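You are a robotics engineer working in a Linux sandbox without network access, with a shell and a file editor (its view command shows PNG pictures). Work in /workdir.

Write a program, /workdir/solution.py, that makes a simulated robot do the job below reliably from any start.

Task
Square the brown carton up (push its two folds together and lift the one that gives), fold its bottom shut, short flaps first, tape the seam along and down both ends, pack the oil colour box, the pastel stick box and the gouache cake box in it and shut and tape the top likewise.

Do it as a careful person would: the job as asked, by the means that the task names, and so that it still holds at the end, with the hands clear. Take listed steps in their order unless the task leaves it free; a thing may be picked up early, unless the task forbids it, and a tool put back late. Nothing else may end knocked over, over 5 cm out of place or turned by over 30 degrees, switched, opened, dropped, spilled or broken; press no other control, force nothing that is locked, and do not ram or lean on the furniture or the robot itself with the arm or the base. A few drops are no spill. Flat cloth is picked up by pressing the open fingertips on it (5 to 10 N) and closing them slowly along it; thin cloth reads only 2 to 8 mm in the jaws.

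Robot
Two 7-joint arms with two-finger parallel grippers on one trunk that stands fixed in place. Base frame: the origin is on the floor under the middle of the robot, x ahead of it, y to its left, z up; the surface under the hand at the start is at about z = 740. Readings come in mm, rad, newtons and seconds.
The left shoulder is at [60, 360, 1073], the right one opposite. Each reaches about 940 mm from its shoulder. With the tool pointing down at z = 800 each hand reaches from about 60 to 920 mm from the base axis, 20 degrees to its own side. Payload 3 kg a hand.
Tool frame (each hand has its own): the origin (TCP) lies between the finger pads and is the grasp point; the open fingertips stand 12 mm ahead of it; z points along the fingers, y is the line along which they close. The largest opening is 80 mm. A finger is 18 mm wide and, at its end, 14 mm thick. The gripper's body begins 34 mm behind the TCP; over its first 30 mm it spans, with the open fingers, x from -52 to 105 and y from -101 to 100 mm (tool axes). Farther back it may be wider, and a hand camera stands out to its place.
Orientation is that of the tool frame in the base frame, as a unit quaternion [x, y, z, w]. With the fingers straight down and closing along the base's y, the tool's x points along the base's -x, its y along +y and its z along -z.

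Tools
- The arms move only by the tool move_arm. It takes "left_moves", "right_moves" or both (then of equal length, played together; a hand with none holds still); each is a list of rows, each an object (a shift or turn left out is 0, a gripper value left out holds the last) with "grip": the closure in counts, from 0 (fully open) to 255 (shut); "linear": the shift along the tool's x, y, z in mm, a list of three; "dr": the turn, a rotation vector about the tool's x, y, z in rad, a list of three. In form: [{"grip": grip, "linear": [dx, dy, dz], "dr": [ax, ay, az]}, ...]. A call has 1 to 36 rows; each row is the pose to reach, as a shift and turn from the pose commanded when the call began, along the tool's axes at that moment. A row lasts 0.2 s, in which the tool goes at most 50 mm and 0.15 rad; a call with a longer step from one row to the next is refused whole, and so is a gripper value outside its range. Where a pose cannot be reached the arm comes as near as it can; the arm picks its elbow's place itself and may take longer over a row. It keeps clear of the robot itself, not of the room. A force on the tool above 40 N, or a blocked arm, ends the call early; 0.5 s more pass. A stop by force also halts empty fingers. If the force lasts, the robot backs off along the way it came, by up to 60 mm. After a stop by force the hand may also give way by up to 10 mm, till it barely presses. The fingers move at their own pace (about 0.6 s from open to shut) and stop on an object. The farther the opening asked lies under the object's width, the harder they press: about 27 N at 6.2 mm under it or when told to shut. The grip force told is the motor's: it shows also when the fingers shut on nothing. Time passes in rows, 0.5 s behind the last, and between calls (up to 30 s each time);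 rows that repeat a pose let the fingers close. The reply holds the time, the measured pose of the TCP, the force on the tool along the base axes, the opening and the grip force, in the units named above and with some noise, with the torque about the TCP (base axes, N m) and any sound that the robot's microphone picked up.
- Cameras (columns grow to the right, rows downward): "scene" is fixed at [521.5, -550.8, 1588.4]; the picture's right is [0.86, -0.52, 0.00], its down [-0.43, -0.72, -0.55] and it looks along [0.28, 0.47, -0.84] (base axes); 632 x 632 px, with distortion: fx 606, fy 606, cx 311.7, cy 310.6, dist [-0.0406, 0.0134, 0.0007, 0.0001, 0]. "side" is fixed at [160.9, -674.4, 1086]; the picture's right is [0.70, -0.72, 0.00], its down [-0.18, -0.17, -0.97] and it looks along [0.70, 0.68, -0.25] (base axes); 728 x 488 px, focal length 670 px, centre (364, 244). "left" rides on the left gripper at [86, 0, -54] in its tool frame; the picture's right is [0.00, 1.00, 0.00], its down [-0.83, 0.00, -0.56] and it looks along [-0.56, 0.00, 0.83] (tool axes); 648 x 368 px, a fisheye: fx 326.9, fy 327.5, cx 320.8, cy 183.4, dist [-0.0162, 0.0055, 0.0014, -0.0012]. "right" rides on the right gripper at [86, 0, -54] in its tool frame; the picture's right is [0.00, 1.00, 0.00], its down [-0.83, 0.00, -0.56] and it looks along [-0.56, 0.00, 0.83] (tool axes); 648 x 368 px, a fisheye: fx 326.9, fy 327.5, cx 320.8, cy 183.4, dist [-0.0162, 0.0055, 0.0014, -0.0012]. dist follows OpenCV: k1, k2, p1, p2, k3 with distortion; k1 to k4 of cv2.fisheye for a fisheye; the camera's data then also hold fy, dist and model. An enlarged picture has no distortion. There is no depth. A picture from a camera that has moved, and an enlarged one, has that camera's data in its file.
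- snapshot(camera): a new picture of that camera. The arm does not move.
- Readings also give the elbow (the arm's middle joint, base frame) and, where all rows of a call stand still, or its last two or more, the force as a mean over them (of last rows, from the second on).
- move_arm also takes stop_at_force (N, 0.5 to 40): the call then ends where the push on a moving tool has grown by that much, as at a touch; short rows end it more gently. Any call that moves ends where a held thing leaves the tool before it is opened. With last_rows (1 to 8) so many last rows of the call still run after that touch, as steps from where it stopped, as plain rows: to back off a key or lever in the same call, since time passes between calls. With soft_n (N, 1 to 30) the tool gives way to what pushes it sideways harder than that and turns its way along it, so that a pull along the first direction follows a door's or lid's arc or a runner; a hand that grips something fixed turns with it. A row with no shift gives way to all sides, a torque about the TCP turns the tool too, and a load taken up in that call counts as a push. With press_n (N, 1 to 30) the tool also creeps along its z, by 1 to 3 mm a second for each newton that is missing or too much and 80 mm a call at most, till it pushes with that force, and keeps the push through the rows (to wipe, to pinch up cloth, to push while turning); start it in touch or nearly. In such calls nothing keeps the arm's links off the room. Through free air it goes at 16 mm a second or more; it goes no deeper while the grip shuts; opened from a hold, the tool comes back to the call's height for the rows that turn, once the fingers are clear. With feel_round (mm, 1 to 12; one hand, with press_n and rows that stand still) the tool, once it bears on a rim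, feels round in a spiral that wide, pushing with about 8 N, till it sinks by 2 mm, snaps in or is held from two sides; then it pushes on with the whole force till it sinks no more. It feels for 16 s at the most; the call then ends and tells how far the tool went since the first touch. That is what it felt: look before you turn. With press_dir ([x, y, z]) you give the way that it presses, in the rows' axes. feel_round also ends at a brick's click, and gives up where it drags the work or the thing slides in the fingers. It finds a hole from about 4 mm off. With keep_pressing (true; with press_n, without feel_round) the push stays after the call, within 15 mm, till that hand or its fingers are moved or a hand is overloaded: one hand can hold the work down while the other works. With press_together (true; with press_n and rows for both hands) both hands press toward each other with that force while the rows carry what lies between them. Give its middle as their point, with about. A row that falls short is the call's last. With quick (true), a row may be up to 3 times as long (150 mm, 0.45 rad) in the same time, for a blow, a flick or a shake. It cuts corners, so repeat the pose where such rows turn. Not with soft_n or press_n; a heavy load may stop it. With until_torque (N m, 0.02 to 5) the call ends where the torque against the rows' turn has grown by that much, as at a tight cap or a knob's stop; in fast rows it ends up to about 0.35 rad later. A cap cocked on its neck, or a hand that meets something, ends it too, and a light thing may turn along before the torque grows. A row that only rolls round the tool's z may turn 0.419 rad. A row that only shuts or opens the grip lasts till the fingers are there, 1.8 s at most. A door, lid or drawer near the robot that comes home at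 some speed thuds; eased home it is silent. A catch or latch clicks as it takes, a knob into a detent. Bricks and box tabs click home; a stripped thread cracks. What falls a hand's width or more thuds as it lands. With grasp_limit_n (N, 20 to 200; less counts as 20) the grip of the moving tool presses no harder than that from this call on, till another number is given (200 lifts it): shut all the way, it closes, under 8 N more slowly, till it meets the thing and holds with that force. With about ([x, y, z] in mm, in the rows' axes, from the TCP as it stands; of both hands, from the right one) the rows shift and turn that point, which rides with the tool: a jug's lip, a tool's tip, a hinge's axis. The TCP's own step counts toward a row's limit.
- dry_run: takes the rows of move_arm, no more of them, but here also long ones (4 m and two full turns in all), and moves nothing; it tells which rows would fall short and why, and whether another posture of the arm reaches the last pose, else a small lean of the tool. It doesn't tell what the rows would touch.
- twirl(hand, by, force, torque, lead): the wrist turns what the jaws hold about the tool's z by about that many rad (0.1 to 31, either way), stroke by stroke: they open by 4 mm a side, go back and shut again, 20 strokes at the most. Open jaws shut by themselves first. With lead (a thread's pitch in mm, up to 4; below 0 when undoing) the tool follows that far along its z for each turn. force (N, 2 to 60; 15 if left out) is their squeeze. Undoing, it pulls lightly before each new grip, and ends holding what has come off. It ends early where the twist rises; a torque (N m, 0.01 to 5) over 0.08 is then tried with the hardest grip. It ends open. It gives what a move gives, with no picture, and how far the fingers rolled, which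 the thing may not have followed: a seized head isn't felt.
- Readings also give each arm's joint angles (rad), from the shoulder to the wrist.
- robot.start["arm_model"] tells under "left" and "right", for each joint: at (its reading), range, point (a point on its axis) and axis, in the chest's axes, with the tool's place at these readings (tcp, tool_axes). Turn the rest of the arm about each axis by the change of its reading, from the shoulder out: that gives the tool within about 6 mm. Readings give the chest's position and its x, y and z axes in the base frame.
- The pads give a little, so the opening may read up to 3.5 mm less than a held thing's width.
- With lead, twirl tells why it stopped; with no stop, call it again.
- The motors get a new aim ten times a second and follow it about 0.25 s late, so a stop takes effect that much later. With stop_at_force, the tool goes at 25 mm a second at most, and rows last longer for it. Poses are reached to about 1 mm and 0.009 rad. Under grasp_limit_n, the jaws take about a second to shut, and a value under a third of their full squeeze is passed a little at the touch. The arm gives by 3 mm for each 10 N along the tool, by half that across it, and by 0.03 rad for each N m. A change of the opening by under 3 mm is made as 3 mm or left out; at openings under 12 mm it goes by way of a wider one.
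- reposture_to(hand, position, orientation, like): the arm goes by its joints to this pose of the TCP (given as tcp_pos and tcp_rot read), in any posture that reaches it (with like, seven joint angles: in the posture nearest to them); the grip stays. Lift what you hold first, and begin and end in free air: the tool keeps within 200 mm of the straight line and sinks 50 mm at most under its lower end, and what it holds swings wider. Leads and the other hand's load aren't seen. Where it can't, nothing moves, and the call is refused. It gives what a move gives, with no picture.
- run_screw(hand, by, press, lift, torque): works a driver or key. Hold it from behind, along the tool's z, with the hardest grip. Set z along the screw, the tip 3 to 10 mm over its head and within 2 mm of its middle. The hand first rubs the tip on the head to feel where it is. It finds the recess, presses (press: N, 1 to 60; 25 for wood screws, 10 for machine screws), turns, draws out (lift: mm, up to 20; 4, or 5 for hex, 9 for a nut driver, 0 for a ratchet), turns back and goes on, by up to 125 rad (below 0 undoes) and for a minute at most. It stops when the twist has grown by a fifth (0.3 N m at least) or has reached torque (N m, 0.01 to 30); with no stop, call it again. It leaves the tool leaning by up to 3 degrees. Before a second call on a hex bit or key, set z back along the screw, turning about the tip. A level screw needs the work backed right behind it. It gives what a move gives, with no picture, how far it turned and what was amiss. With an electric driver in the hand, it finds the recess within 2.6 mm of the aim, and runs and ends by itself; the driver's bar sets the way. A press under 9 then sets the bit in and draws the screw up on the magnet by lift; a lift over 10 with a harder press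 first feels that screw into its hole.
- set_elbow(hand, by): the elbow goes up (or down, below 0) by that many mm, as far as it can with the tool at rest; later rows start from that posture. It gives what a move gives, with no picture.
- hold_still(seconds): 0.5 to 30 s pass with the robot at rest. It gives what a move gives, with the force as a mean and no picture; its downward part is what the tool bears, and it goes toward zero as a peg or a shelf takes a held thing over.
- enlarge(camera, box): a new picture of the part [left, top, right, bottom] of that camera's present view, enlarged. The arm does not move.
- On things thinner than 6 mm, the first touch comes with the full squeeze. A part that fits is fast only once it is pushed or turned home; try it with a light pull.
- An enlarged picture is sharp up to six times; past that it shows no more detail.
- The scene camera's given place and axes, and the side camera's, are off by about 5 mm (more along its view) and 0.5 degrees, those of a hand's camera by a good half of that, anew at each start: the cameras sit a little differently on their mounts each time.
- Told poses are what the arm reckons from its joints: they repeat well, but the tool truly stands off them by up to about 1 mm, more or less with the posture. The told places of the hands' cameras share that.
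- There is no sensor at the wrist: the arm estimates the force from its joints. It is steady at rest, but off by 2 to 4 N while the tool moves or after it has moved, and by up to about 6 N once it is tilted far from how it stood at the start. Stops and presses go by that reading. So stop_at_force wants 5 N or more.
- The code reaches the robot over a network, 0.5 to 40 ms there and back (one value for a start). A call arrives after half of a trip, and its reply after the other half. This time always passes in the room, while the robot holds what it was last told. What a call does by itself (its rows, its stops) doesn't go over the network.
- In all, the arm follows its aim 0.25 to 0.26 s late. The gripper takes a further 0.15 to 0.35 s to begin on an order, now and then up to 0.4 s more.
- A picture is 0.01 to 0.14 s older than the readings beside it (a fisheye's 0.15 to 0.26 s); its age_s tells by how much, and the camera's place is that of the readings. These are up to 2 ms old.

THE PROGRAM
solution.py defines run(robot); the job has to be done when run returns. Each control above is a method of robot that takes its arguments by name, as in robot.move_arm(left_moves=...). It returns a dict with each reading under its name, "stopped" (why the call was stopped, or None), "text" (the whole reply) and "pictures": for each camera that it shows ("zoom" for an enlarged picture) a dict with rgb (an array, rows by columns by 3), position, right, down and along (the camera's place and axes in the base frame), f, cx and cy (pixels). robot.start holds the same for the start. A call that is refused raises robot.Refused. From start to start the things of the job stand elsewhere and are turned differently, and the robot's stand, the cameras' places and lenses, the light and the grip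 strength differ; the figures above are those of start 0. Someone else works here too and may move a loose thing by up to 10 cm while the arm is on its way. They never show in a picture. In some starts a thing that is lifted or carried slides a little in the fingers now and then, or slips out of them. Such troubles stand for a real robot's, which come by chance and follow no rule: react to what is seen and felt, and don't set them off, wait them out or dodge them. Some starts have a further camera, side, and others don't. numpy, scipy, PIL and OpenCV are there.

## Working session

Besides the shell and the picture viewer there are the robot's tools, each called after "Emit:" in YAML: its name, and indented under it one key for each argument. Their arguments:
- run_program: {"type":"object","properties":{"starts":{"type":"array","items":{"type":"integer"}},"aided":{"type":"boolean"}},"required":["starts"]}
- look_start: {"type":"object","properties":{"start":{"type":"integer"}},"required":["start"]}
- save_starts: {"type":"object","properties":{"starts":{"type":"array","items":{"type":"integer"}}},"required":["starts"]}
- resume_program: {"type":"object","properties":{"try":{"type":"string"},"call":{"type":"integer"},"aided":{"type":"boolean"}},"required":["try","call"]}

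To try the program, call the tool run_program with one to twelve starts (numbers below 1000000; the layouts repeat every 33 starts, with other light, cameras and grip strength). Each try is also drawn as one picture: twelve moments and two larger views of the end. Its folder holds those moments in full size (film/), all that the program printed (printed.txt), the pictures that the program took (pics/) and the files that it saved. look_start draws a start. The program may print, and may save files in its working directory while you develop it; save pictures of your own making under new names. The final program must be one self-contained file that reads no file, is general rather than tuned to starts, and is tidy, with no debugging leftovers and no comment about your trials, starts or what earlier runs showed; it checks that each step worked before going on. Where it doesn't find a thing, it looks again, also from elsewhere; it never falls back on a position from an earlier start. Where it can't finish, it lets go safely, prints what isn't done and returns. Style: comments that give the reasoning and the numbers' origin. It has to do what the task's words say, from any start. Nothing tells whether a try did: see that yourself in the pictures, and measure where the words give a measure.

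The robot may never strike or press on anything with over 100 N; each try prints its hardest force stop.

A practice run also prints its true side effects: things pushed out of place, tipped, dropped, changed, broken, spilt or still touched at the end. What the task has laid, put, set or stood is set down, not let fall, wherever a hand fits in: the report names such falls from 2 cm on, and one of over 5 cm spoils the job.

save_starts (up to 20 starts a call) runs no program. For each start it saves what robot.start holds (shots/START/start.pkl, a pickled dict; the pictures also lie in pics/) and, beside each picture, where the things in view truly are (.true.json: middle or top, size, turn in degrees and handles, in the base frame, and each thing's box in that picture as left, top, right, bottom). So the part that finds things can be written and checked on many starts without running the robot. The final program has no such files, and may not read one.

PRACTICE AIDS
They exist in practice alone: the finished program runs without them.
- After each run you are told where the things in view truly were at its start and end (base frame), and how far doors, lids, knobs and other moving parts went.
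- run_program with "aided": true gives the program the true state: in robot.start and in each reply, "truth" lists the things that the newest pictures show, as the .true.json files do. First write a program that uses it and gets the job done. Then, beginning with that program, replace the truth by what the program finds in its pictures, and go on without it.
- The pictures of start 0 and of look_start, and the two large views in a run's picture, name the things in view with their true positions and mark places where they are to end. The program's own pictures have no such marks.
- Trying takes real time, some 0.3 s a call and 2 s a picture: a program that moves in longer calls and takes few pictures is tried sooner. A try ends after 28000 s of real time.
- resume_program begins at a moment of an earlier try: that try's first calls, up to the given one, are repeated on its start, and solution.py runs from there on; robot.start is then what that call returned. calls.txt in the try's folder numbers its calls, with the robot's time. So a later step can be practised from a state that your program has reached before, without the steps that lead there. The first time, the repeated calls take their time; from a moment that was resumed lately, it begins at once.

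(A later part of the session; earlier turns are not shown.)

Emit:
run_program:
  starts: [537,547,548,549,550,551,552,553,554,555,556,557]

```text
start 537: the program ran to its end; ended at 865 s after 509 calls; force stops 0; side effects: none; picture: runs/099_start537/film.png
truly, at the start (base frame, mm): brown carton middle [647.0, -77.0, 742.0], turned -79.0 degrees; oil colour box middle [620.0, 182.0, 755.0], turned -82.0 degrees; brown carton inside top [606.0, -85.0, 818.0], turned -79.0 degrees; pastel stick box middle [747.0, 116.0, 753.0], turned 11.0 degrees; gouache cake box middle [897.0, 79.0, 751.0], turned -66.0 degrees; brown carton back bottom flap middle [592.0, -241.0, 751.0], turned to 0.0 degrees (shut 90.0, open 0.0); brown carton right bottom flap middle [603.0, -274.0, 744.0], turned to -0.0 degrees (shut 90.0, open 0.0); brown carton back wall middle [677.0, -224.0, 751.0], turned to 178.0 degrees (shut 90.0, open 0.0); brown carton right wall middle [684.0, -258.0, 744.0], turned to 2.0 degrees (shut 90.0, open 0.0); brown carton front bottom flap middle [563.0, -94.0, 742.0], turned to 0.0 degrees (shut 90.0, open 0.0); brown carton back top flap middle [762.0, -207.0, 751.0], turned to 0.0 degrees (shut 90.0, open 0.0); brown carton right top flap middle [765.0, -242.0, 744.0], turned to -0.0 degrees (shut 90.0, open 0.0); brown carton left bottom flap middle [560.0, -58.0, 748.0], turned to 0.0 degrees (shut 90.0, open 0.0); brown carton left wall middle [640.0, -42.0, 748.0], turned to 2.0 degrees (shut 90.0, open 0.0); brown carton front top flap middle [732.0, -60.0, 742.0], turned to 0.0 degrees (shut 90.0, open 0.0); brown carton left top flap middle [721.0, -26.0, 748.0], turned to 0.0 degrees (shut 90.0, open 0.0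)
truly, at the end (base frame, mm): brown carton middle [676.0, 26.0, 790.0], turned -6.0 degrees; oil colour box middle [669.0, -52.0, 758.0], turned 84.0 degrees; brown carton inside top [668.0, -51.0, 748.0], turned -6.0 degrees; pastel stick box middle [668.0, -54.0, 786.0], turned 84.0 degrees; gouache cake box middle [669.0, -52.0, 810.0], turned -96.0 degrees; brown carton back top flap middle [667.0, -90.0, 838.0], turned to 90.3 degrees (shut 90.0, open 0.0); brown carton back wall middle [663.0, -128.0, 790.0], turned to 91.0 degrees (shut 90.0, open 0.0); brown carton left top flap middle [596.0, -43.0, 834.0], turned to 90.0 degrees (shut 90.0, open 0.0)
truly, parts that move: brown carton back bottom flap turns from 90 (shut) to 0 (open) degrees: 0 at the start, -1.9 to 90.3 on the way, 90 at the end; brown carton right bottom flap turns from 90 (shut) to 0 (open) degrees: -0 at the start, -0 to 121.6 on the way, 89.7 at the end; brown carton back wall turns from 90 (shut) to 0 (open) degrees: 178 at the start, 47.4 to 178 on the way, 91 at the end; brown carton right wall turns from 90 (shut) to 0 (open) degrees: 2 at the start, 2 to 132.6 on the way, 89 at the end; brown carton front bottom flap turns from 90 (shut) to 0 (open) degrees: 0 at the start, -5.4 to 90.3 on the way, 90 at the end; brown carton back top flap turns from 90 (shut) to 0 (open) degrees: 0 at the start, -52.3 to 90.3 on the way, 90.3 at the end; brown carton right top flap turns from 90 (shut) to 0 (open) degrees: -0 at the start, -0 to 116.3 on the way, 90 at the end; brown carton left bottom flap turns from 90 (shut) to 0 (open) degrees: 0 at the start, 0 to 118.2 on the way, 89.7 at the end
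The carton is packed, shut and taped.

start 547: the program ran to its end; ended at 1160 s after 683 calls; force stops 0; side effects: none; picture: runs/099_start547/film.png
truly, at the start (base frame, mm): brown carton middle [647.0, -56.0, 742.0], turned -85.0 degrees; oil colour box middle [631.0, 221.0, 755.0], turned 144.0 degrees; brown carton inside top [605.0, -59.0, 818.0], turned -85.0 degrees; pastel stick box middle [826.0, 142.0, 753.0], turned 179.0 degrees; gouache cake box middle [799.0, 238.0, 751.0], turned 25.0 degrees; brown carton back bottom flap middle [573.0, -212.0, 751.0], turned to 0.0 degrees (shut 90.0, open 0.0); brown carton back wall middle [659.0, -205.0, 751.0], turned to 178.0 degrees (shut 90.0, open 0.0); brown carton right bottom flap middle [580.0, -247.0, 744.0], turned to -0.0 degrees (shut 90.0, open 0.0); brown carton front bottom flap middle [561.0, -63.0, 742.0], turned to 0.0 degrees (shut 90.0, open 0.0); brown carton left bottom flap middle [562.0, -28.0, 748.0], turned to 0.0 degrees (shut 90.0, open 0.0); brown carton right wall middle [662.0, -241.0, 744.0], turned to 2.0 degrees (shut 90.0, open 0.0); brown carton left wall middle [644.0, -21.0, 748.0], turned to 2.0 degrees (shut 90.0, open 0.0); brown carton back top flap middle [745.0, -199.0, 751.0], turned to 0.0 degrees (shut 90.0, open 0.0); brown carton right top flap middle [744.0, -234.0, 744.0], turned to -0.0 degrees (shut 90.0, open 0.0); brown carton front top flap middle [733.0, -49.0, 742.0], turned to 0.0 degrees (shut 90.0, open 0.0); brown carton left top flap middle [727.0, -14.0, 748.0], turned to 0.0 degrees (shut 90.0, open 0.0)
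truly, at the end (base frame, mm): brown carton middle [685.0, 26.0, 790.0], turned -6.0 degrees; oil colour box middle [679.0, -51.0, 758.0], turned 84.0 degrees; brown carton inside top [677.0, -51.0, 748.0], turned -6.0 degrees; pastel stick box middle [679.0, -50.0, 786.0], turned -97.0 degrees; gouache cake box middle [679.0, -48.0, 810.0], turned -96.0 degrees; brown carton back top flap middle [674.0, -89.0, 838.0], turned to 90.2 degrees (shut 90.0, open 0.0); brown carton back wall middle [670.0, -127.0, 790.0], turned to 90.7 degrees (shut 90.0, open 0.0); red tape gun middle [746.0, -470.0, 769.0], turned 7.0 degrees; brown carton left top flap middle [605.0, -42.0, 834.0], turned to 90.0 degrees (shut 90.0, open 0.0)
truly, parts that move: brown carton back bottom flap turns from 90 (shut) to 0 (open) degrees: 0 at the start, -1.9 to 90.3 on the way, 90 at the end; brown carton back wall turns from 90 (shut) to 0 (open) degrees: 178 at the start, 47.1 to 178 on the way, 90.7 at the end; brown carton right bottom flap turns from 90 (shut) to 0 (open) degrees: -0 at the start, -0 to 121.5 on the way, 89.7 at the end; brown carton front bottom flap turns from 90 (shut) to 0 (open) degrees: 0 at the start, -6.5 to 90.3 on the way, 90 at the end; brown carton left bottom flap turns from 90 (shut) to 0 (open) degrees: 0 at the start, 0 to 115.1 on the way, 89.7 at the end; brown carton right wall turns from 90 (shut) to 0 (open) degrees: 2 at the start, 2 to 132.9 on the way, 89.3 at the end; brown carton left wall turns from 90 (shut) to 0 (open) degrees: 2 at the start, 2 to 132.9 on the way, 89.3 at the end; brown carton back top flap turns from 90 (shut) to 0 (open) degrees: 0 at the start, -52.3 to 90.3 on the way, 90.2 at the end
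The carton is packed, shut and taped.

start 548: the program ran to its end; ended at 897 s after 514 calls; force stops 0; side effects: none; picture: runs/099_start548/film.png
truly, at the start (base frame, mm): brown carton middle [673.0, -258.0, 742.0], turned -106.0 degrees; oil colour box middle [519.0, -57.0, 755.0], turned -106.0 degrees; brown carton inside top [632.0, -246.0, 818.0], turned -106.0 degrees; pastel stick box middle [618.0, -47.0, 753.0], turned -79.0 degrees; gouache cake box middle [748.0, -6.0, 751.0], turned 128.0 degrees; brown carton right bottom flap middle [543.0, -413.0, 744.0], turned to -0.0 degrees (shut 90.0, open 0.0); brown carton back bottom flap middle [549.0, -379.0, 751.0], turned to 0.0 degrees (shut 90.0, open 0.0); brown carton right wall middle [623.0, -436.0, 744.0], turned to 2.0 degrees (shut 90.0, open 0.0); brown carton back wall middle [632.0, -402.0, 751.0], turned to 178.0 degrees (shut 90.0, open 0.0); brown carton back top flap middle [715.0, -425.0, 751.0], turned to 0.0 degrees (shut 90.0, open 0.0); red tape gun middle [654.0, -616.0, 769.0], turned 10.0 degrees; brown carton front bottom flap middle [590.0, -234.0, 742.0], turned to 0.0 degrees (shut 90.0, open 0.0); brown carton left bottom flap middle [603.0, -202.0, 748.0], turned to 0.0 degrees (shut 90.0, open 0.0); brown carton left wall middle [682.0, -224.0, 748.0], turned to 2.0 degrees (shut 90.0, open 0.0); brown carton front top flap middle [756.0, -281.0, 742.0], turned to 0.0 degrees (shut 90.0, open 0.0); brown carton left top flap middle [762.0, -246.0, 748.0], turned to 0.0 degrees (shut 90.0, open 0.0)
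truly, at the end (base frame, mm): brown carton middle [635.0, 58.0, 790.0], turned -6.0 degrees; oil colour box middle [627.0, -18.0, 758.0], turned -96.0 degrees; pastel stick box middle [627.0, -19.0, 786.0], turned 85.0 degrees; gouache cake box middle [627.0, -19.0, 810.0], turned 85.0 degrees; brown carton back top flap middle [625.0, -58.0, 838.0], turned to 90.3 degrees (shut 90.0, open 0.0); brown carton back wall middle [621.0, -96.0, 790.0], turned to 90.8 degrees (shut 90.0, open 0.0); red tape gun middle [651.0, -614.0, 769.0], turned 5.0 degrees
truly, parts that move: brown carton right bottom flap turns from 90 (shut) to 0 (open) degrees: -0 at the start, -0 to 120.9 on the way, 89.7 at the end; brown carton back bottom flap turns from 90 (shut) to 0 (open) degrees: 0 at the start, -1.9 to 90.3 on the way, 90 at the end; brown carton right wall turns from 90 (shut) to 0 (open) degrees: 2 at the start, 2 to 132.8 on the way, 89.2 at the end; brown carton back wall turns from 90 (shut) to 0 (open) degrees: 178 at the start, 47.2 to 178 on the way, 90.8 at the end; brown carton back top flap turns from 90 (shut) to 0 (open) degrees: 0 at the start, -52.2 to 90.3 on the way, 90.3 at the end; brown carton front bottom flap turns from 90 (shut) to 0 (open) degrees: 0 at the start, -6.9 to 90.3 on the way, 90 at the end; brown carton left bottom flap turns from 90 (shut) to 0 (open) degrees: 0 at the start, 0 to 119.9 on the way, 89.7 at the end; brown carton left wall turns from 90 (shut) to 0 (open) degrees: 2 at the start, 2 to 132.8 on the way, 89.2 at the end
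The carton is packed, shut and taped.

start 549: the program ran to its end; ended at 891 s after 517 calls; force stops 0; side effects: none; picture: runs/099_start549/film.png
truly, at the start (base frame, mm): brown carton middle [697.0, -133.0, 742.0], turned -82.0 degrees; oil colour box middle [562.0, 24.0, 755.0], turned 85.0 degrees; brown carton inside top [655.0, -139.0, 818.0], turned -82.0 degrees; pastel stick box middle [816.0, 39.0, 753.0], turned -85.0 degrees; gouache cake box middle [776.0, 147.0, 751.0], turned -173.0 degrees; brown carton back bottom flap middle [633.0, -294.0, 751.0], turned to 0.0 degrees (shut 90.0, open 0.0); brown carton right bottom flap middle [642.0, -328.0, 744.0], turned to -0.0 degrees (shut 90.0, open 0.0); brown carton front bottom flap middle [612.0, -146.0, 742.0], turned to 0.0 degrees (shut 90.0, open 0.0); brown carton left bottom flap middle [611.0, -110.0, 748.0], turned to 0.0 degrees (shut 90.0, open 0.0); brown carton back wall middle [719.0, -282.0, 751.0], turned to 178.0 degrees (shut 90.0, open 0.0); brown carton right wall middle [724.0, -317.0, 744.0], turned to 2.0 degrees (shut 90.0, open 0.0); brown carton left wall middle [692.0, -99.0, 748.0], turned to 2.0 degrees (shut 90.0, open 0.0); brown carton left top flap middle [774.0, -87.0, 748.0], turned to 0.0 degrees (shut 90.0, open 0.0)
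truly, at the end (base frame, mm): brown carton middle [630.0, 57.0, 790.0], turned -6.0 degrees; oil colour box middle [623.0, -21.0, 758.0], turned 85.0 degrees; brown carton inside top [623.0, -20.0, 748.0], turned -6.0 degrees; pastel stick box middle [621.0, -22.0, 786.0], turned -96.0 degrees; gouache cake box middle [623.0, -21.0, 810.0], turned -96.0 degrees; brown carton back top flap middle [621.0, -58.0, 838.0], turned to 90.3 degrees (shut 90.0, open 0.0); brown carton back wall middle [617.0, -96.0, 790.0], turned to 90.7 degrees (shut 90.0, open 0.0); red tape gun middle [700.0, -566.0, 769.0], turned 3.0 degrees
truly, parts that move: brown carton back bottom flap turns from 90 (shut) to 0 (open) degrees: 0 at the start, -1.9 to 90.3 on the way, 90 at the end; brown carton right bottom flap turns from 90 (shut) to 0 (open) degrees: -0 at the start, -0 to 121.9 on the way, 89.7 at the end; brown carton front bottom flap turns from 90 (shut) to 0 (open) degrees: 0 at the start, -3.7 to 90.3 on the way, 90 at the end; brown carton left bottom flap turns from 90 (shut) to 0 (open) degrees: 0 at the start, 0 to 117.2 on the way, 89.7 at the end; brown carton back wall turns from 90 (shut) to 0 (open) degrees: 178 at the start, 46.6 to 178 on the way, 90.7 at the end; brown carton right wall turns from 90 (shut) to 0 (open) degrees: 2 at the start, 2 to 133.4 on the way, 89.3 at the end; brown carton left wall turns from 90 (shut) to 0 (open) degrees: 2 at the start, 2 to 133.4 on the way, 89.3 at the end; brown carton left top flap turns from 90 (shut) to 0 (open) degrees: 0 at the start, 0 to 119.4 on the way, 90 at the end
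The carton is packed, shut and taped.

start 550: the program ran to its end; ended at 852 s after 505 calls; force stops 0; side effects: none; picture: runs/099_start550/film.png
truly, at the start (base frame, mm): brown carton middle [662.0, -113.0, 742.0], turned -105.0 degrees; oil colour box middle [590.0, 132.0, 755.0], turned -66.0 degrees; brown carton inside top [621.0, -102.0, 818.0], turned -105.0 degrees; pastel stick box middle [707.0, 161.0, 753.0], turned -57.0 degrees; gouache cake box middle [832.0, 183.0, 751.0], turned -77.0 degrees; brown carton back bottom flap middle [540.0, -236.0, 751.0], turned to 0.0 degrees (shut 90.0, open 0.0); brown carton right bottom flap middle [535.0, -271.0, 744.0], turned to -0.0 degrees (shut 90.0, open 0.0); brown carton back wall middle [623.0, -258.0, 751.0], turned to 178.0 degrees (shut 90.0, open 0.0); brown carton right wall middle [614.0, -292.0, 744.0], turned to 2.0 degrees (shut 90.0, open 0.0); brown carton front bottom flap middle [578.0, -91.0, 742.0], turned to 0.0 degrees (shut 90.0, open 0.0); brown carton right top flap middle [694.0, -312.0, 744.0], turned to -0.0 degrees (shut 90.0, open 0.0); brown carton back top flap middle [707.0, -279.0, 751.0], turned to 0.0 degrees (shut 90.0, open 0.0); brown carton left bottom flap middle [591.0, -58.0, 748.0], turned to 0.0 degrees (shut 90.0, open 0.0); brown carton left wall middle [670.0, -79.0, 748.0], turned to 2.0 degrees (shut 90.0, open 0.0); brown carton front top flap middle [745.0, -134.0, 742.0], turned to 0.0 degrees (shut 90.0, open 0.0); red tape gun middle [704.0, -466.0, 769.0], turned 10.0 degrees
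truly, at the end (base frame, mm): brown carton middle [631.0, 57.0, 790.0], turned -6.0 degrees; oil colour box middle [621.0, -20.0, 758.0], turned 84.0 degrees; brown carton inside top [623.0, -19.0, 748.0], turned -6.0 degrees; pastel stick box middle [621.0, -23.0, 786.0], turned 84.0 degrees; gouache cake box middle [621.0, -20.0, 810.0], turned -96.0 degrees; red tape gun middle [705.0, -467.0, 769.0], turned 8.0 degrees; brown carton back top flap middle [620.0, -58.0, 838.0], turned to 90.3 degrees (shut 90.0, open 0.0); brown carton back wall middle [616.0, -96.0, 790.0], turned to 90.6 degrees (shut 90.0, open 0.0)
truly, parts that move: brown carton back bottom flap turns from 90 (shut) to 0 (open) degrees: 0 at the start, -1.9 to 90.3 on the way, 90 at the end; brown carton right bottom flap turns from 90 (shut) to 0 (open) degrees: -0 at the start, -0 to 116.6 on the way, 89.7 at the end; brown carton back wall turns from 90 (shut) to 0 (open) degrees: 178 at the start, 47.1 to 178 on the way, 90.6 at the end; brown carton right wall turns from 90 (shut) to 0 (open) degrees: 2 at the start, 2 to 132.9 on the way, 89.4 at the end; brown carton front bottom flap turns from 90 (shut) to 0 (open) degrees: 0 at the start, -3.5 to 90.3 on the way, 90 at the end; brown carton right top flap turns from 90 (shut) to 0 (open) degrees: -0 at the start, -0 to 114.4 on the way, 90 at the end; brown carton back top flap turns from 90 (shut) to 0 (open) degrees: 0 at the start, -52.3 to 90.3 on the way, 90.3 at the end; brown carton left bottom flap turns from 90 (shut) to 0 (open) degrees: 0 at the start, 0 to 117.1 on the way, 89.7 at the end
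The carton is packed, shut and taped.

start 551: the program ran to its end; ended at 915 s after 537 calls; force stops 0; side effects: none; picture: runs/099_start551/film.png
truly, at the start (base frame, mm): brown carton middle [675.0, -85.0, 742.0], turned -90.0 degrees; oil colour box middle [626.0, 223.0, 755.0], turned 42.0 degrees; brown carton inside top [633.0, -85.0, 818.0], turned -90.0 degrees; pastel stick box middle [867.0, 157.0, 753.0], turned 64.0 degrees; gouache cake box middle [730.0, 188.0, 751.0], turned -84.0 degrees; brown carton back bottom flap middle [589.0, -235.0, 751.0], turned to 0.0 degrees (shut 90.0, open 0.0); brown carton right bottom flap middle [593.0, -270.0, 744.0], turned to -0.0 degrees (shut 90.0, open 0.0); brown carton back wall middle [675.0, -235.0, 751.0], turned to 178.0 degrees (shut 90.0, open 0.0); brown carton right wall middle [675.0, -270.0, 744.0], turned to 2.0 degrees (shut 90.0, open 0.0); brown carton front bottom flap middle [589.0, -85.0, 742.0], turned to 0.0 degrees (shut 90.0, open 0.0); brown carton left bottom flap middle [593.0, -50.0, 748.0], turned to 0.0 degrees (shut 90.0, open 0.0); brown carton back top flap middle [761.0, -235.0, 751.0], turned to 0.0 degrees (shut 90.0, open 0.0); brown carton right top flap middle [757.0, -270.0, 744.0], turned to -0.0 degrees (shut 90.0, open 0.0); brown carton left wall middle [675.0, -50.0, 748.0], turned to 2.0 degrees (shut 90.0, open 0.0); red tape gun middle [704.0, -466.0, 769.0], turned 10.0 degrees; brown carton front top flap middle [761.0, -85.0, 742.0], turned to 0.0 degrees (shut 90.0, open 0.0)
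truly, at the end (base frame, mm): brown carton middle [635.0, 56.0, 790.0], turned -6.0 degrees; oil colour box middle [626.0, -25.0, 758.0], turned 84.0 degrees; brown carton inside top [626.0, -20.0, 748.0], turned -6.0 degrees; pastel stick box middle [626.0, -20.0, 786.0], turned -96.0 degrees; gouache cake box middle [627.0, -22.0, 810.0], turned 83.0 degrees; red tape gun middle [705.0, -470.0, 769.0], turned 9.0 degrees; brown carton back top flap middle [624.0, -59.0, 838.0], turned to 90.3 degrees (shut 90.0, open 0.0); brown carton back wall middle [620.0, -97.0, 790.0], turned to 90.7 degrees (shut 90.0, open 0.0)
truly, parts that move: brown carton back bottom flap turns from 90 (shut) to 0 (open) degrees: 0 at the start, -1.9 to 90.3 on the way, 90 at the end; brown carton right bottom flap turns from 90 (shut) to 0 (open) degrees: -0 at the start, -0 to 118.5 on the way, 89.7 at the end; brown carton back wall turns from 90 (shut) to 0 (open) degrees: 178 at the start, 47.2 to 178 on the way, 90.7 at the end; brown carton right wall turns from 90 (shut) to 0 (open) degrees: 2 at the start, 2 to 132.8 on the way, 89.3 at the end; brown carton front bottom flap turns from 90 (shut) to 0 (open) degrees: 0 at the start, -5.4 to 90.3 on the way, 90 at the end; brown carton left bottom flap turns from 90 (shut) to 0 (open) degrees: 0 at the start, 0 to 119.4 on the way, 89.7 at the end; brown carton back top flap turns from 90 (shut) to 0 (open) degrees: 0 at the start, -52.8 to 90.3 on the way, 90.3 at the end; brown carton right top flap turns from 90 (shut) to 0 (open) degrees: -0 at the start, -0 to 115.5 on the way, 90 at the end
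The gouache cake box slipped from the left hand.
The carton is packed, shut and taped.

start 552: the program ran to its end; ended at 1297 s after 746 calls; force stops 0; side effects: none; picture: runs/099_start552/film.png
truly, at the start (base frame, mm): brown carton middle [725.0, -235.0, 742.0], turned -90.0 degrees; oil colour box middle [628.0, 60.0, 755.0], turned -39.0 degrees; brown carton inside top [683.0, -235.0, 818.0], turned -90.0 degrees; pastel stick box middle [605.0, -68.0, 753.0], turned -94.0 degrees; gouache cake box middle [826.0, 48.0, 751.0], turned 85.0 degrees; brown carton back bottom flap middle [639.0, -385.0, 751.0], turned to 0.0 degrees (shut 90.0, open 0.0); brown carton back wall middle [725.0, -385.0, 751.0], turned to 178.0 degrees (shut 90.0, open 0.0); brown carton front bottom flap middle [639.0, -235.0, 742.0], turned to 0.0 degrees (shut 90.0, open 0.0); brown carton left bottom flap middle [643.0, -200.0, 748.0], turned to 0.0 degrees (shut 90.0, open 0.0); brown carton back top flap middle [811.0, -385.0, 751.0], turned to 0.0 degrees (shut 90.0, open 0.0); red tape gun middle [754.0, -616.0, 769.0], turned 10.0 degrees; brown carton left wall middle [725.0, -200.0, 748.0], turned to 2.0 degrees (shut 90.0, open 0.0); brown carton front top flap middle [811.0, -235.0, 742.0], turned to 0.0 degrees (shut 90.0, open 0.0)
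truly, at the end (base frame, mm): brown carton middle [685.0, 24.0, 790.0], turned -6.0 degrees; oil colour box middle [680.0, -52.0, 758.0], turned -96.0 degrees; brown carton inside top [677.0, -52.0, 748.0], turned -6.0 degrees; pastel stick box middle [680.0, -52.0, 786.0], turned 84.0 degrees; gouache cake box middle [680.0, -51.0, 810.0], turned 83.0 degrees; brown carton back top flap middle [675.0, -91.0, 838.0], turned to 90.2 degrees (shut 90.0, open 0.0); brown carton back wall middle [671.0, -129.0, 790.0], turned to 91.1 degrees (shut 90.0, open 0.0); brown carton left top flap middle [605.0, -44.0, 834.0], turned to 90.0 degrees (shut 90.0, open 0.0)
truly, parts that move: brown carton back bottom flap turns from 90 (shut) to 0 (open) degrees: 0 at the start, -1.9 to 90.3 on the way, 90 at the end; brown carton back wall turns from 90 (shut) to 0 (open) degrees: 178 at the start, 45.8 to 178 on the way, 91.1 at the end; brown carton front bottom flap turns from 90 (shut) to 0 (open) degrees: 0 at the start, -5 to 90.3 on the way, 90 at the end; brown carton left bottom flap turns from 90 (shut) to 0 (open) degrees: 0 at the start, 0 to 112.1 on the way, 89.7 at the end; brown carton back top flap turns from 90 (shut) to 0 (open) degrees: 0 at the start, -51.8 to 90.3 on the way, 90.2 at the end; brown carton left wall turns from 90 (shut) to 0 (open) degrees: 2 at the start, 2 to 134.2 on the way, 88.9 at the end; brown carton front top flap turns from 90 (shut) to 0 (open) degrees: 0 at the start, -51.7 to 90.3 on the way, 90.3 at the end; brown carton left top flap turns from 90 (shut) to 0 (open) degrees: 0 at the start, 0 to 114.7 on the way, 90 at the end
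The carton is packed, shut and taped.

start 553: the program ran to its end; ended at 1299 s after 756 calls; force stops 0; side effects: none; picture: runs/099_start553/film.png
truly, at the start (base frame, mm): brown carton middle [675.0, -57.0, 742.0], turned -77.0 degrees; oil colour box middle [542.0, 97.0, 755.0], turned -91.0 degrees; brown carton inside top [634.0, -67.0, 818.0], turned -77.0 degrees; pastel stick box middle [812.0, 149.0, 753.0], turned 37.0 degrees; gouache cake box middle [631.0, 243.0, 751.0], turned 142.0 degrees; brown carton back bottom flap middle [626.0, -223.0, 751.0], turned to 0.0 degrees (shut 90.0, open 0.0); brown carton right bottom flap middle [638.0, -256.0, 744.0], turned to -0.0 degrees (shut 90.0, open 0.0); brown carton back wall middle [710.0, -203.0, 751.0], turned to 178.0 degrees (shut 90.0, open 0.0); brown carton right wall middle [718.0, -237.0, 744.0], turned to 2.0 degrees (shut 90.0, open 0.0); brown carton front bottom flap middle [591.0, -77.0, 742.0], turned to 0.0 degrees (shut 90.0, open 0.0); brown carton left bottom flap middle [587.0, -42.0, 748.0], turned to 0.0 degrees (shut 90.0, open 0.0); brown carton back top flap middle [794.0, -183.0, 751.0], turned to 0.0 degrees (shut 90.0, open 0.0); brown carton right top flap middle [798.0, -218.0, 744.0], turned to -0.0 degrees (shut 90.0, open 0.0); brown carton left wall middle [667.0, -23.0, 748.0], turned to 2.0 degrees (shut 90.0, open 0.0); red tape gun middle [704.0, -466.0, 769.0], turned 10.0 degrees; brown carton front top flap middle [759.0, -37.0, 742.0], turned to 0.0 degrees (shut 90.0, open 0.0)
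truly, at the end (base frame, mm): brown carton middle [636.0, 57.0, 790.0], turned -6.0 degrees; oil colour box middle [628.0, -20.0, 758.0], turned 84.0 degrees; brown carton inside top [628.0, -20.0, 748.0], turned -6.0 degrees; pastel stick box middle [628.0, -22.0, 786.0], turned 84.0 degrees; gouache cake box middle [629.0, -20.0, 810.0], turned 84.0 degrees; red tape gun middle [705.0, -466.0, 769.0], turned 10.0 degrees; brown carton back top flap middle [627.0, -58.0, 838.0], turned to 90.3 degrees (shut 90.0, open 0.0); brown carton back wall middle [623.0, -96.0, 790.0], turned to 91.1 degrees (shut 90.0, open 0.0)
truly, parts that move: brown carton back bottom flap turns from 90 (shut) to 0 (open) degrees: 0 at the start, -2 to 90.3 on the way, 90 at the end; brown carton right bottom flap turns from 90 (shut) to 0 (open) degrees: -0 at the start, -0 to 121.6 on the way, 89.7 at the end; brown carton back wall turns from 90 (shut) to 0 (open) degrees: 178 at the start, 47.5 to 178 on the way, 91.1 at the end; brown carton right wall turns from 90 (shut) to 0 (open) degrees: 2 at the start, 2 to 132.5 on the way, 88.9 at the end; brown carton front bottom flap turns from 90 (shut) to 0 (open) degrees: 0 at the start, -7.4 to 90.3 on the way, 90 at the end; brown carton left bottom flap turns from 90 (shut) to 0 (open) degrees: 0 at the start, 0 to 115.6 on the way, 89.7 at the end; brown carton back top flap turns from 90 (shut) to 0 (open) degrees: 0 at the start, -53 to 90.3 on the way, 90.3 at the end; brown carton right top flap turns from 90 (shut) to 0 (open) degrees: -0 at the start, -0 to 117.4 on the way, 90 at the end
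The gun slipped from the right hand.
While shutting and taping its top: the right hand is empty
The carton is packed, shut and taped.

start 554: the program ran to its end; ended at 1209 s after 707 calls; force stops 0; side effects: none; picture: runs/099_start554/film.png
truly, at the start (base frame, mm): brown carton middle [690.0, -196.0, 742.0], turned -55.0 degrees; oil colour box middle [640.0, 28.0, 755.0], turned -66.0 degrees; brown carton inside top [656.0, -220.0, 818.0], turned -55.0 degrees; pastel stick box middle [794.0, -26.0, 753.0], turned 179.0 degrees; gouache cake box middle [848.0, 99.0, 751.0], turned 65.0 degrees; brown carton left bottom flap middle [602.0, -214.0, 748.0], turned to 0.0 degrees (shut 90.0, open 0.0); brown carton front bottom flap middle [619.0, -245.0, 742.0], turned to 0.0 degrees (shut 90.0, open 0.0); brown carton left wall middle [670.0, -167.0, 748.0], turned to 2.0 degrees (shut 90.0, open 0.0); brown carton back bottom flap middle [704.0, -369.0, 751.0], turned to 0.0 degrees (shut 90.0, open 0.0); brown carton right bottom flap middle [728.0, -395.0, 744.0], turned to -0.0 degrees (shut 90.0, open 0.0); brown carton left top flap middle [738.0, -120.0, 748.0], turned to 0.0 degrees (shut 90.0, open 0.0); brown carton back wall middle [775.0, -320.0, 751.0], turned to 178.0 degrees (shut 90.0, open 0.0); brown carton front top flap middle [761.0, -147.0, 742.0], turned to 0.0 degrees (shut 90.0, open 0.0)
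truly, at the end (base frame, mm): brown carton middle [685.0, 25.0, 790.0], turned -6.0 degrees; oil colour box middle [678.0, -52.0, 758.0], turned -96.0 degrees; brown carton inside top [676.0, -52.0, 748.0], turned -6.0 degrees; pastel stick box middle [679.0, -50.0, 786.0], turned 84.0 degrees; gouache cake box middle [678.0, -53.0, 810.0], turned 84.0 degrees; brown carton back top flap middle [675.0, -90.0, 838.0], turned to 90.2 degrees (shut 90.0, open 0.0); brown carton back wall middle [671.0, -128.0, 790.0], turned to 91.2 degrees (shut 90.0, open 0.0); brown carton left top flap middle [605.0, -43.0, 834.0], turned to 90.0 degrees (shut 90.0, open 0.0)
truly, parts that move: brown carton left bottom flap turns from 90 (shut) to 0 (open) degrees: 0 at the start, 0 to 117 on the way, 89.7 at the end; brown carton front bottom flap turns from 90 (shut) to 0 (open) degrees: 0 at the start, -4.4 to 90.3 on the way, 90 at the end; brown carton left wall turns from 90 (shut) to 0 (open) degrees: 2 at the start, 2 to 132.7 on the way, 88.8 at the end; brown carton back bottom flap turns from 90 (shut) to 0 (open) degrees: 0 at the start, -2 to 90.3 on the way, 90 at the end; brown carton right bottom flap turns from 90 (shut) to 0 (open) degrees: -0 at the start, -0 to 118.6 on the way, 89.7 at the end; brown carton left top flap turns from 90 (shut) to 0 (open) degrees: 0 at the start, 0 to 116.8 on the way, 90 at the end; brown carton back wall turns from 90 (shut) to 0 (open) degrees: 178 at the start, 47.3 to 178 on the way, 91.2 at the end; brown carton front top flap turns from 90 (shut) to 0 (open) degrees: 0 at the start, -53 to 90.3 on the way, 90.3 at the end
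The gouache cake box slipped from the left hand.
The carton is packed, shut and taped.

start 555: the program ran to its end; ended at 897 s after 528 calls; force stops 0; side effects: none; picture: runs/099_start555/film.png
truly, at the start (base frame, mm): brown carton middle [587.0, -211.0, 742.0], turned 3.0 degrees; oil colour box middle [614.0, -2.0, 755.0], turned 74.0 degrees; brown carton inside top [589.0, -253.0, 818.0], turned 3.0 degrees; pastel stick box middle [848.0, 83.0, 753.0], turned -115.0 degrees; gouache cake box middle [591.0, 144.0, 751.0], turned -14.0 degrees; brown carton left bottom flap middle [557.0, -296.0, 748.0], turned to 0.0 degrees (shut 90.0, open 0.0); brown carton left wall middle [552.0, -213.0, 748.0], turned to 2.0 degrees (shut 90.0, open 0.0); brown carton front bottom flap middle [592.0, -297.0, 742.0], turned to 0.0 degrees (shut 90.0, open 0.0); brown carton left top flap middle [547.0, -131.0, 748.0], turned to 0.0 degrees (shut 90.0, open 0.0); brown carton front top flap middle [582.0, -125.0, 742.0], turned to 0.0 degrees (shut 90.0, open 0.0); brown carton back bottom flap middle [742.0, -289.0, 751.0], turned to 0.0 degrees (shut 90.0, open 0.0); red tape gun middle [654.0, -516.0, 769.0], turned 10.0 degrees; brown carton back wall middle [737.0, -202.0, 751.0], turned to 178.0 degrees (shut 90.0, open 0.0); brown carton back top flap middle [731.0, -116.0, 751.0], turned to 0.0 degrees (shut 90.0, open 0.0); brown carton right bottom flap middle [776.0, -283.0, 744.0], turned to -0.0 degrees (shut 90.0, open 0.0); brown carton right top flap middle [767.0, -118.0, 744.0], turned to -0.0 degrees (shut 90.0, open 0.0)
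truly, at the end (base frame, mm): brown carton middle [632.0, 57.0, 790.0], turned -6.0 degrees; oil colour box middle [626.0, -19.0, 758.0], turned 84.0 degrees; pastel stick box middle [626.0, -20.0, 786.0], turned 84.0 degrees; gouache cake box middle [626.0, -23.0, 810.0], turned 84.0 degrees; red tape gun middle [654.0, -514.0, 769.0], turned 10.0 degrees; brown carton back top flap middle [622.0, -58.0, 838.0], turned to 90.3 degrees (shut 90.0, open 0.0); brown carton back wall middle [618.0, -96.0, 790.0], turned to 90.7 degrees (shut 90.0, open 0.0)
truly, parts that move: brown carton left bottom flap turns from 90 (shut) to 0 (open) degrees: 0 at the start, 0 to 116.9 on the way, 89.7 at the end; brown carton left wall turns from 90 (shut) to 0 (open) degrees: 2 at the start, 2 to 133.4 on the way, 89.3 at the end; brown carton front bottom flap turns from 90 (shut) to 0 (open) degrees: 0 at the start, -5 to 90.3 on the way, 90 at the end; brown carton left top flap turns from 90 (shut) to 0 (open) degrees: 0 at the start, 0 to 117 on the way, 90 at the end; brown carton front top flap turns from 90 (shut) to 0 (open) degrees: 0 at the start, -52 to 90.3 on the way, 90.3 at the end; brown carton back bottom flap turns from 90 (shut) to 0 (open) degrees: 0 at the start, -1.9 to 90.3 on the way, 90 at the end; brown carton back wall turns from 90 (shut) to 0 (open) degrees: 178 at the start, 46.6 to 178 on the way, 90.7 at the end; brown carton back top flap turns from 90 (shut) to 0 (open) degrees: 0 at the start, -51.6 to 90.3 on the way, 90.3 at the end
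The carton is packed, shut and taped.

start 556: the program ran to its end; ended at 1175 s after 687 calls; force stops 0; side effects: none; picture: runs/099_start556/film.png
truly, at the start (base frame, mm): brown carton middle [675.0, -185.0, 742.0], turned -90.0 degrees; oil colour box middle [568.0, 102.0, 755.0], turned -33.0 degrees; brown carton inside top [633.0, -185.0, 818.0], turned -90.0 degrees; pastel stick box middle [690.0, 30.0, 753.0], turned -95.0 degrees; gouache cake box middle [835.0, 37.0, 751.0], turned -111.0 degrees; brown carton back bottom flap middle [589.0, -335.0, 751.0], turned to 0.0 degrees (shut 90.0, open 0.0); brown carton right bottom flap middle [592.0, -370.0, 744.0], turned to -0.0 degrees (shut 90.0, open 0.0); brown carton back wall middle [675.0, -335.0, 751.0], turned to 178.0 degrees (shut 90.0, open 0.0); brown carton right wall middle [675.0, -370.0, 744.0], turned to 2.0 degrees (shut 90.0, open 0.0); brown carton back top flap middle [761.0, -335.0, 751.0], turned to 0.0 degrees (shut 90.0, open 0.0); brown carton right top flap middle [757.0, -370.0, 744.0], turned to -0.0 degrees (shut 90.0, open 0.0); brown carton front bottom flap middle [589.0, -185.0, 742.0], turned to 0.0 degrees (shut 90.0, open 0.0); red tape gun middle [704.0, -566.0, 769.0], turned 10.0 degrees; brown carton left bottom flap middle [593.0, -150.0, 748.0], turned to 0.0 degrees (shut 90.0, open 0.0); brown carton left wall middle [675.0, -150.0, 748.0], turned to 2.0 degrees (shut 90.0, open 0.0); brown carton front top flap middle [761.0, -185.0, 742.0], turned to 0.0 degrees (shut 90.0, open 0.0)
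truly, at the end (base frame, mm): brown carton middle [637.0, 56.0, 790.0], turned -6.0 degrees; oil colour box middle [633.0, -20.0, 758.0], turned -96.0 degrees; brown carton inside top [629.0, -21.0, 748.0], turned -6.0 degrees; pastel stick box middle [632.0, -20.0, 786.0], turned 84.0 degrees; gouache cake box middle [632.0, -21.0, 810.0], turned -96.0 degrees; brown carton back top flap middle [627.0, -59.0, 838.0], turned to 90.3 degrees (shut 90.0, open 0.0); brown carton back wall middle [623.0, -97.0, 790.0], turned to 90.7 degrees (shut 90.0, open 0.0); red tape gun middle [705.0, -563.0, 769.0], turned 10.0 degrees
truly, parts that move: brown carton back bottom flap turns from 90 (shut) to 0 (open) degrees: 0 at the start, -1.8 to 90.3 on the way, 90 at the end; brown carton right bottom flap turns from 90 (shut) to 0 (open) degrees: -0 at the start, -0 to 122.8 on the way, 89.7 at the end; brown carton back wall turns from 90 (shut) to 0 (open) degrees: 178 at the start, 47.2 to 178 on the way, 90.7 at the end; brown carton right wall turns from 90 (shut) to 0 (open) degrees: 2 at the start, 2 to 132.8 on the way, 89.3 at the end; brown carton back top flap turns from 90 (shut) to 0 (open) degrees: 0 at the start, -52 to 90.3 on the way, 90.3 at the end; brown carton right top flap turns from 90 (shut) to 0 (open) degrees: -0 at the start, -0 to 119.8 on the way, 90 at the end; brown carton front bottom flap turns from 90 (shut) to 0 (open) degrees: 0 at the start, -8.1 to 90.3 on the way, 90 at the end; brown carton left bottom flap turns from 90 (shut) to 0 (open) degrees: 0 at the start, 0 to 116.1 on the way, 89.7 at the end
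The carton is packed, shut and taped.

start 557: the program ran to its end; ended at 1172 s after 687 calls; force stops 0; side effects: none; picture: runs/099_start557/film.png
truly, at the start (base frame, mm): brown carton middle [588.0, -181.0, 742.0], turned -100.0 degrees; oil colour box middle [763.0, 184.0, 755.0], turned -101.0 degrees; brown carton inside top [547.0, -174.0, 818.0], turned -100.0 degrees; pastel stick box middle [596.0, 31.0, 753.0], turned -87.0 degrees; gouache cake box middle [740.0, -22.0, 751.0], turned -99.0 degrees; brown carton back bottom flap middle [478.0, -314.0, 751.0], turned to 0.0 degrees (shut 90.0, open 0.0); brown carton right bottom flap middle [475.0, -349.0, 744.0], turned to -0.0 degrees (shut 90.0, open 0.0); brown carton back wall middle [563.0, -329.0, 751.0], turned to 178.0 degrees (shut 90.0, open 0.0); brown carton right wall middle [557.0, -363.0, 744.0], turned to 2.0 degrees (shut 90.0, open 0.0); brown carton front bottom flap middle [503.0, -166.0, 742.0], turned to 0.0 degrees (shut 90.0, open 0.0); brown carton left bottom flap middle [513.0, -132.0, 748.0], turned to 0.0 degrees (shut 90.0, open 0.0); brown carton back top flap middle [648.0, -343.0, 751.0], turned to 0.0 degrees (shut 90.0, open 0.0); brown carton right top flap middle [638.0, -377.0, 744.0], turned to -0.0 degrees (shut 90.0, open 0.0); brown carton left wall middle [594.0, -146.0, 748.0], turned to 2.0 degrees (shut 90.0, open 0.0); brown carton front top flap middle [673.0, -196.0, 742.0], turned to 0.0 degrees (shut 90.0, open 0.0); brown carton left top flap middle [675.0, -160.0, 748.0], turned to 0.0 degrees (shut 90.0, open 0.0)
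truly, at the end (base frame, mm): brown carton middle [635.0, 57.0, 790.0], turned -6.0 degrees; oil colour box middle [628.0, -20.0, 758.0], turned 84.0 degrees; brown carton inside top [627.0, -19.0, 748.0], turned -6.0 degrees; pastel stick box middle [628.0, -21.0, 786.0], turned -96.0 degrees; gouache cake box middle [627.0, -20.0, 810.0], turned -95.0 degrees; red tape gun middle [650.0, -562.0, 769.0], turned 6.0 degrees; brown carton back top flap middle [625.0, -58.0, 838.0], turned to 90.2 degrees (shut 90.0, open 0.0); brown carton back wall middle [621.0, -96.0, 790.0], turned to 90.8 degrees (shut 90.0, open 0.0)
truly, parts that move: brown carton back bottom flap turns from 90 (shut) to 0 (open) degrees: 0 at the start, -1.8 to 90.3 on the way, 90 at the end; brown carton right bottom flap turns from 90 (shut) to 0 (open) degrees: -0 at the start, -0 to 118.6 on the way, 89.7 at the end; brown carton back wall turns from 90 (shut) to 0 (open) degrees: 178 at the start, 47.4 to 178 on the way, 90.8 at the end; brown carton right wall turns from 90 (shut) to 0 (open) degrees: 2 at the start, 2 to 132.6 on the way, 89.2 at the end; brown carton front bottom flap turns from 90 (shut) to 0 (open) degrees: 0 at the start, -13 to 90.3 on the way, 90 at the end; brown carton left bottom flap turns from 90 (shut) to 0 (open) degrees: 0 at the start, 0 to 120.4 on the way, 89.7 at the end; brown carton back top flap turns from 90 (shut) to 0 (open) degrees: 0 at the start, -52.3 to 90.3 on the way, 90.2 at the end; brown carton right top flap turns from 90 (shut) to 0 (open) degrees: -0 at the start, -0 to 116 on the way, 90 at the end
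The carton is packed, shut and taped.
```

```bash
cd /workdir; cmp solution.py tmp/final_099.py && echo same; cat dev/ends.py; python3 dev/ends.py 099 tmp/e1.png 537 547 548 549 550 551; python3 dev/ends.py 099 tmp/e2.png 552 553 554 555 556 557
```

```text
same
# ends.py RUN out starts... : the last tape check of the bottom and of the top (near end, far end) for each start
import sys,glob,json,numpy as np,cv2
run,out,starts=sys.argv[1],sys.argv[2],sys.argv[3:]
rows=[]
for s in starts:
    fs=sorted(glob.glob(f'runs/{run}_start{s}/pics/*_right.json'),key=lambda f:int(f.split('/')[-1].split('_')[0]))
    J=[(f,json.load(open(f))) for f in fs]
    pairs={}
    for (f,a),(g,b) in zip(J,J[1:]):
        if a['position'][0]<480 and b['position'][0]>780 and abs(a['position'][2]-b['position'][2])<90 and b['position'][2]<1060:
            pairs['bottom' if a['position'][2]>1040 else 'top']=(f,g)
    tiles=[]
    for k in ('bottom','top'):
        for f,n in zip(pairs[k],('near','far')):
            im=cv2.imread(f[:-4]+'png')[20:330,130:520]
            im=np.clip(255*(im/255.)**0.75,0,255).astype(np.uint8)
            cv2.putText(im,f'{s} {k} {n}',(4,16),0,0.55,(255,255,255),2); tiles.append(im)
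    rows.append(np.hstack(tiles))
cv2.imwrite(out,np.vstack(rows))
```

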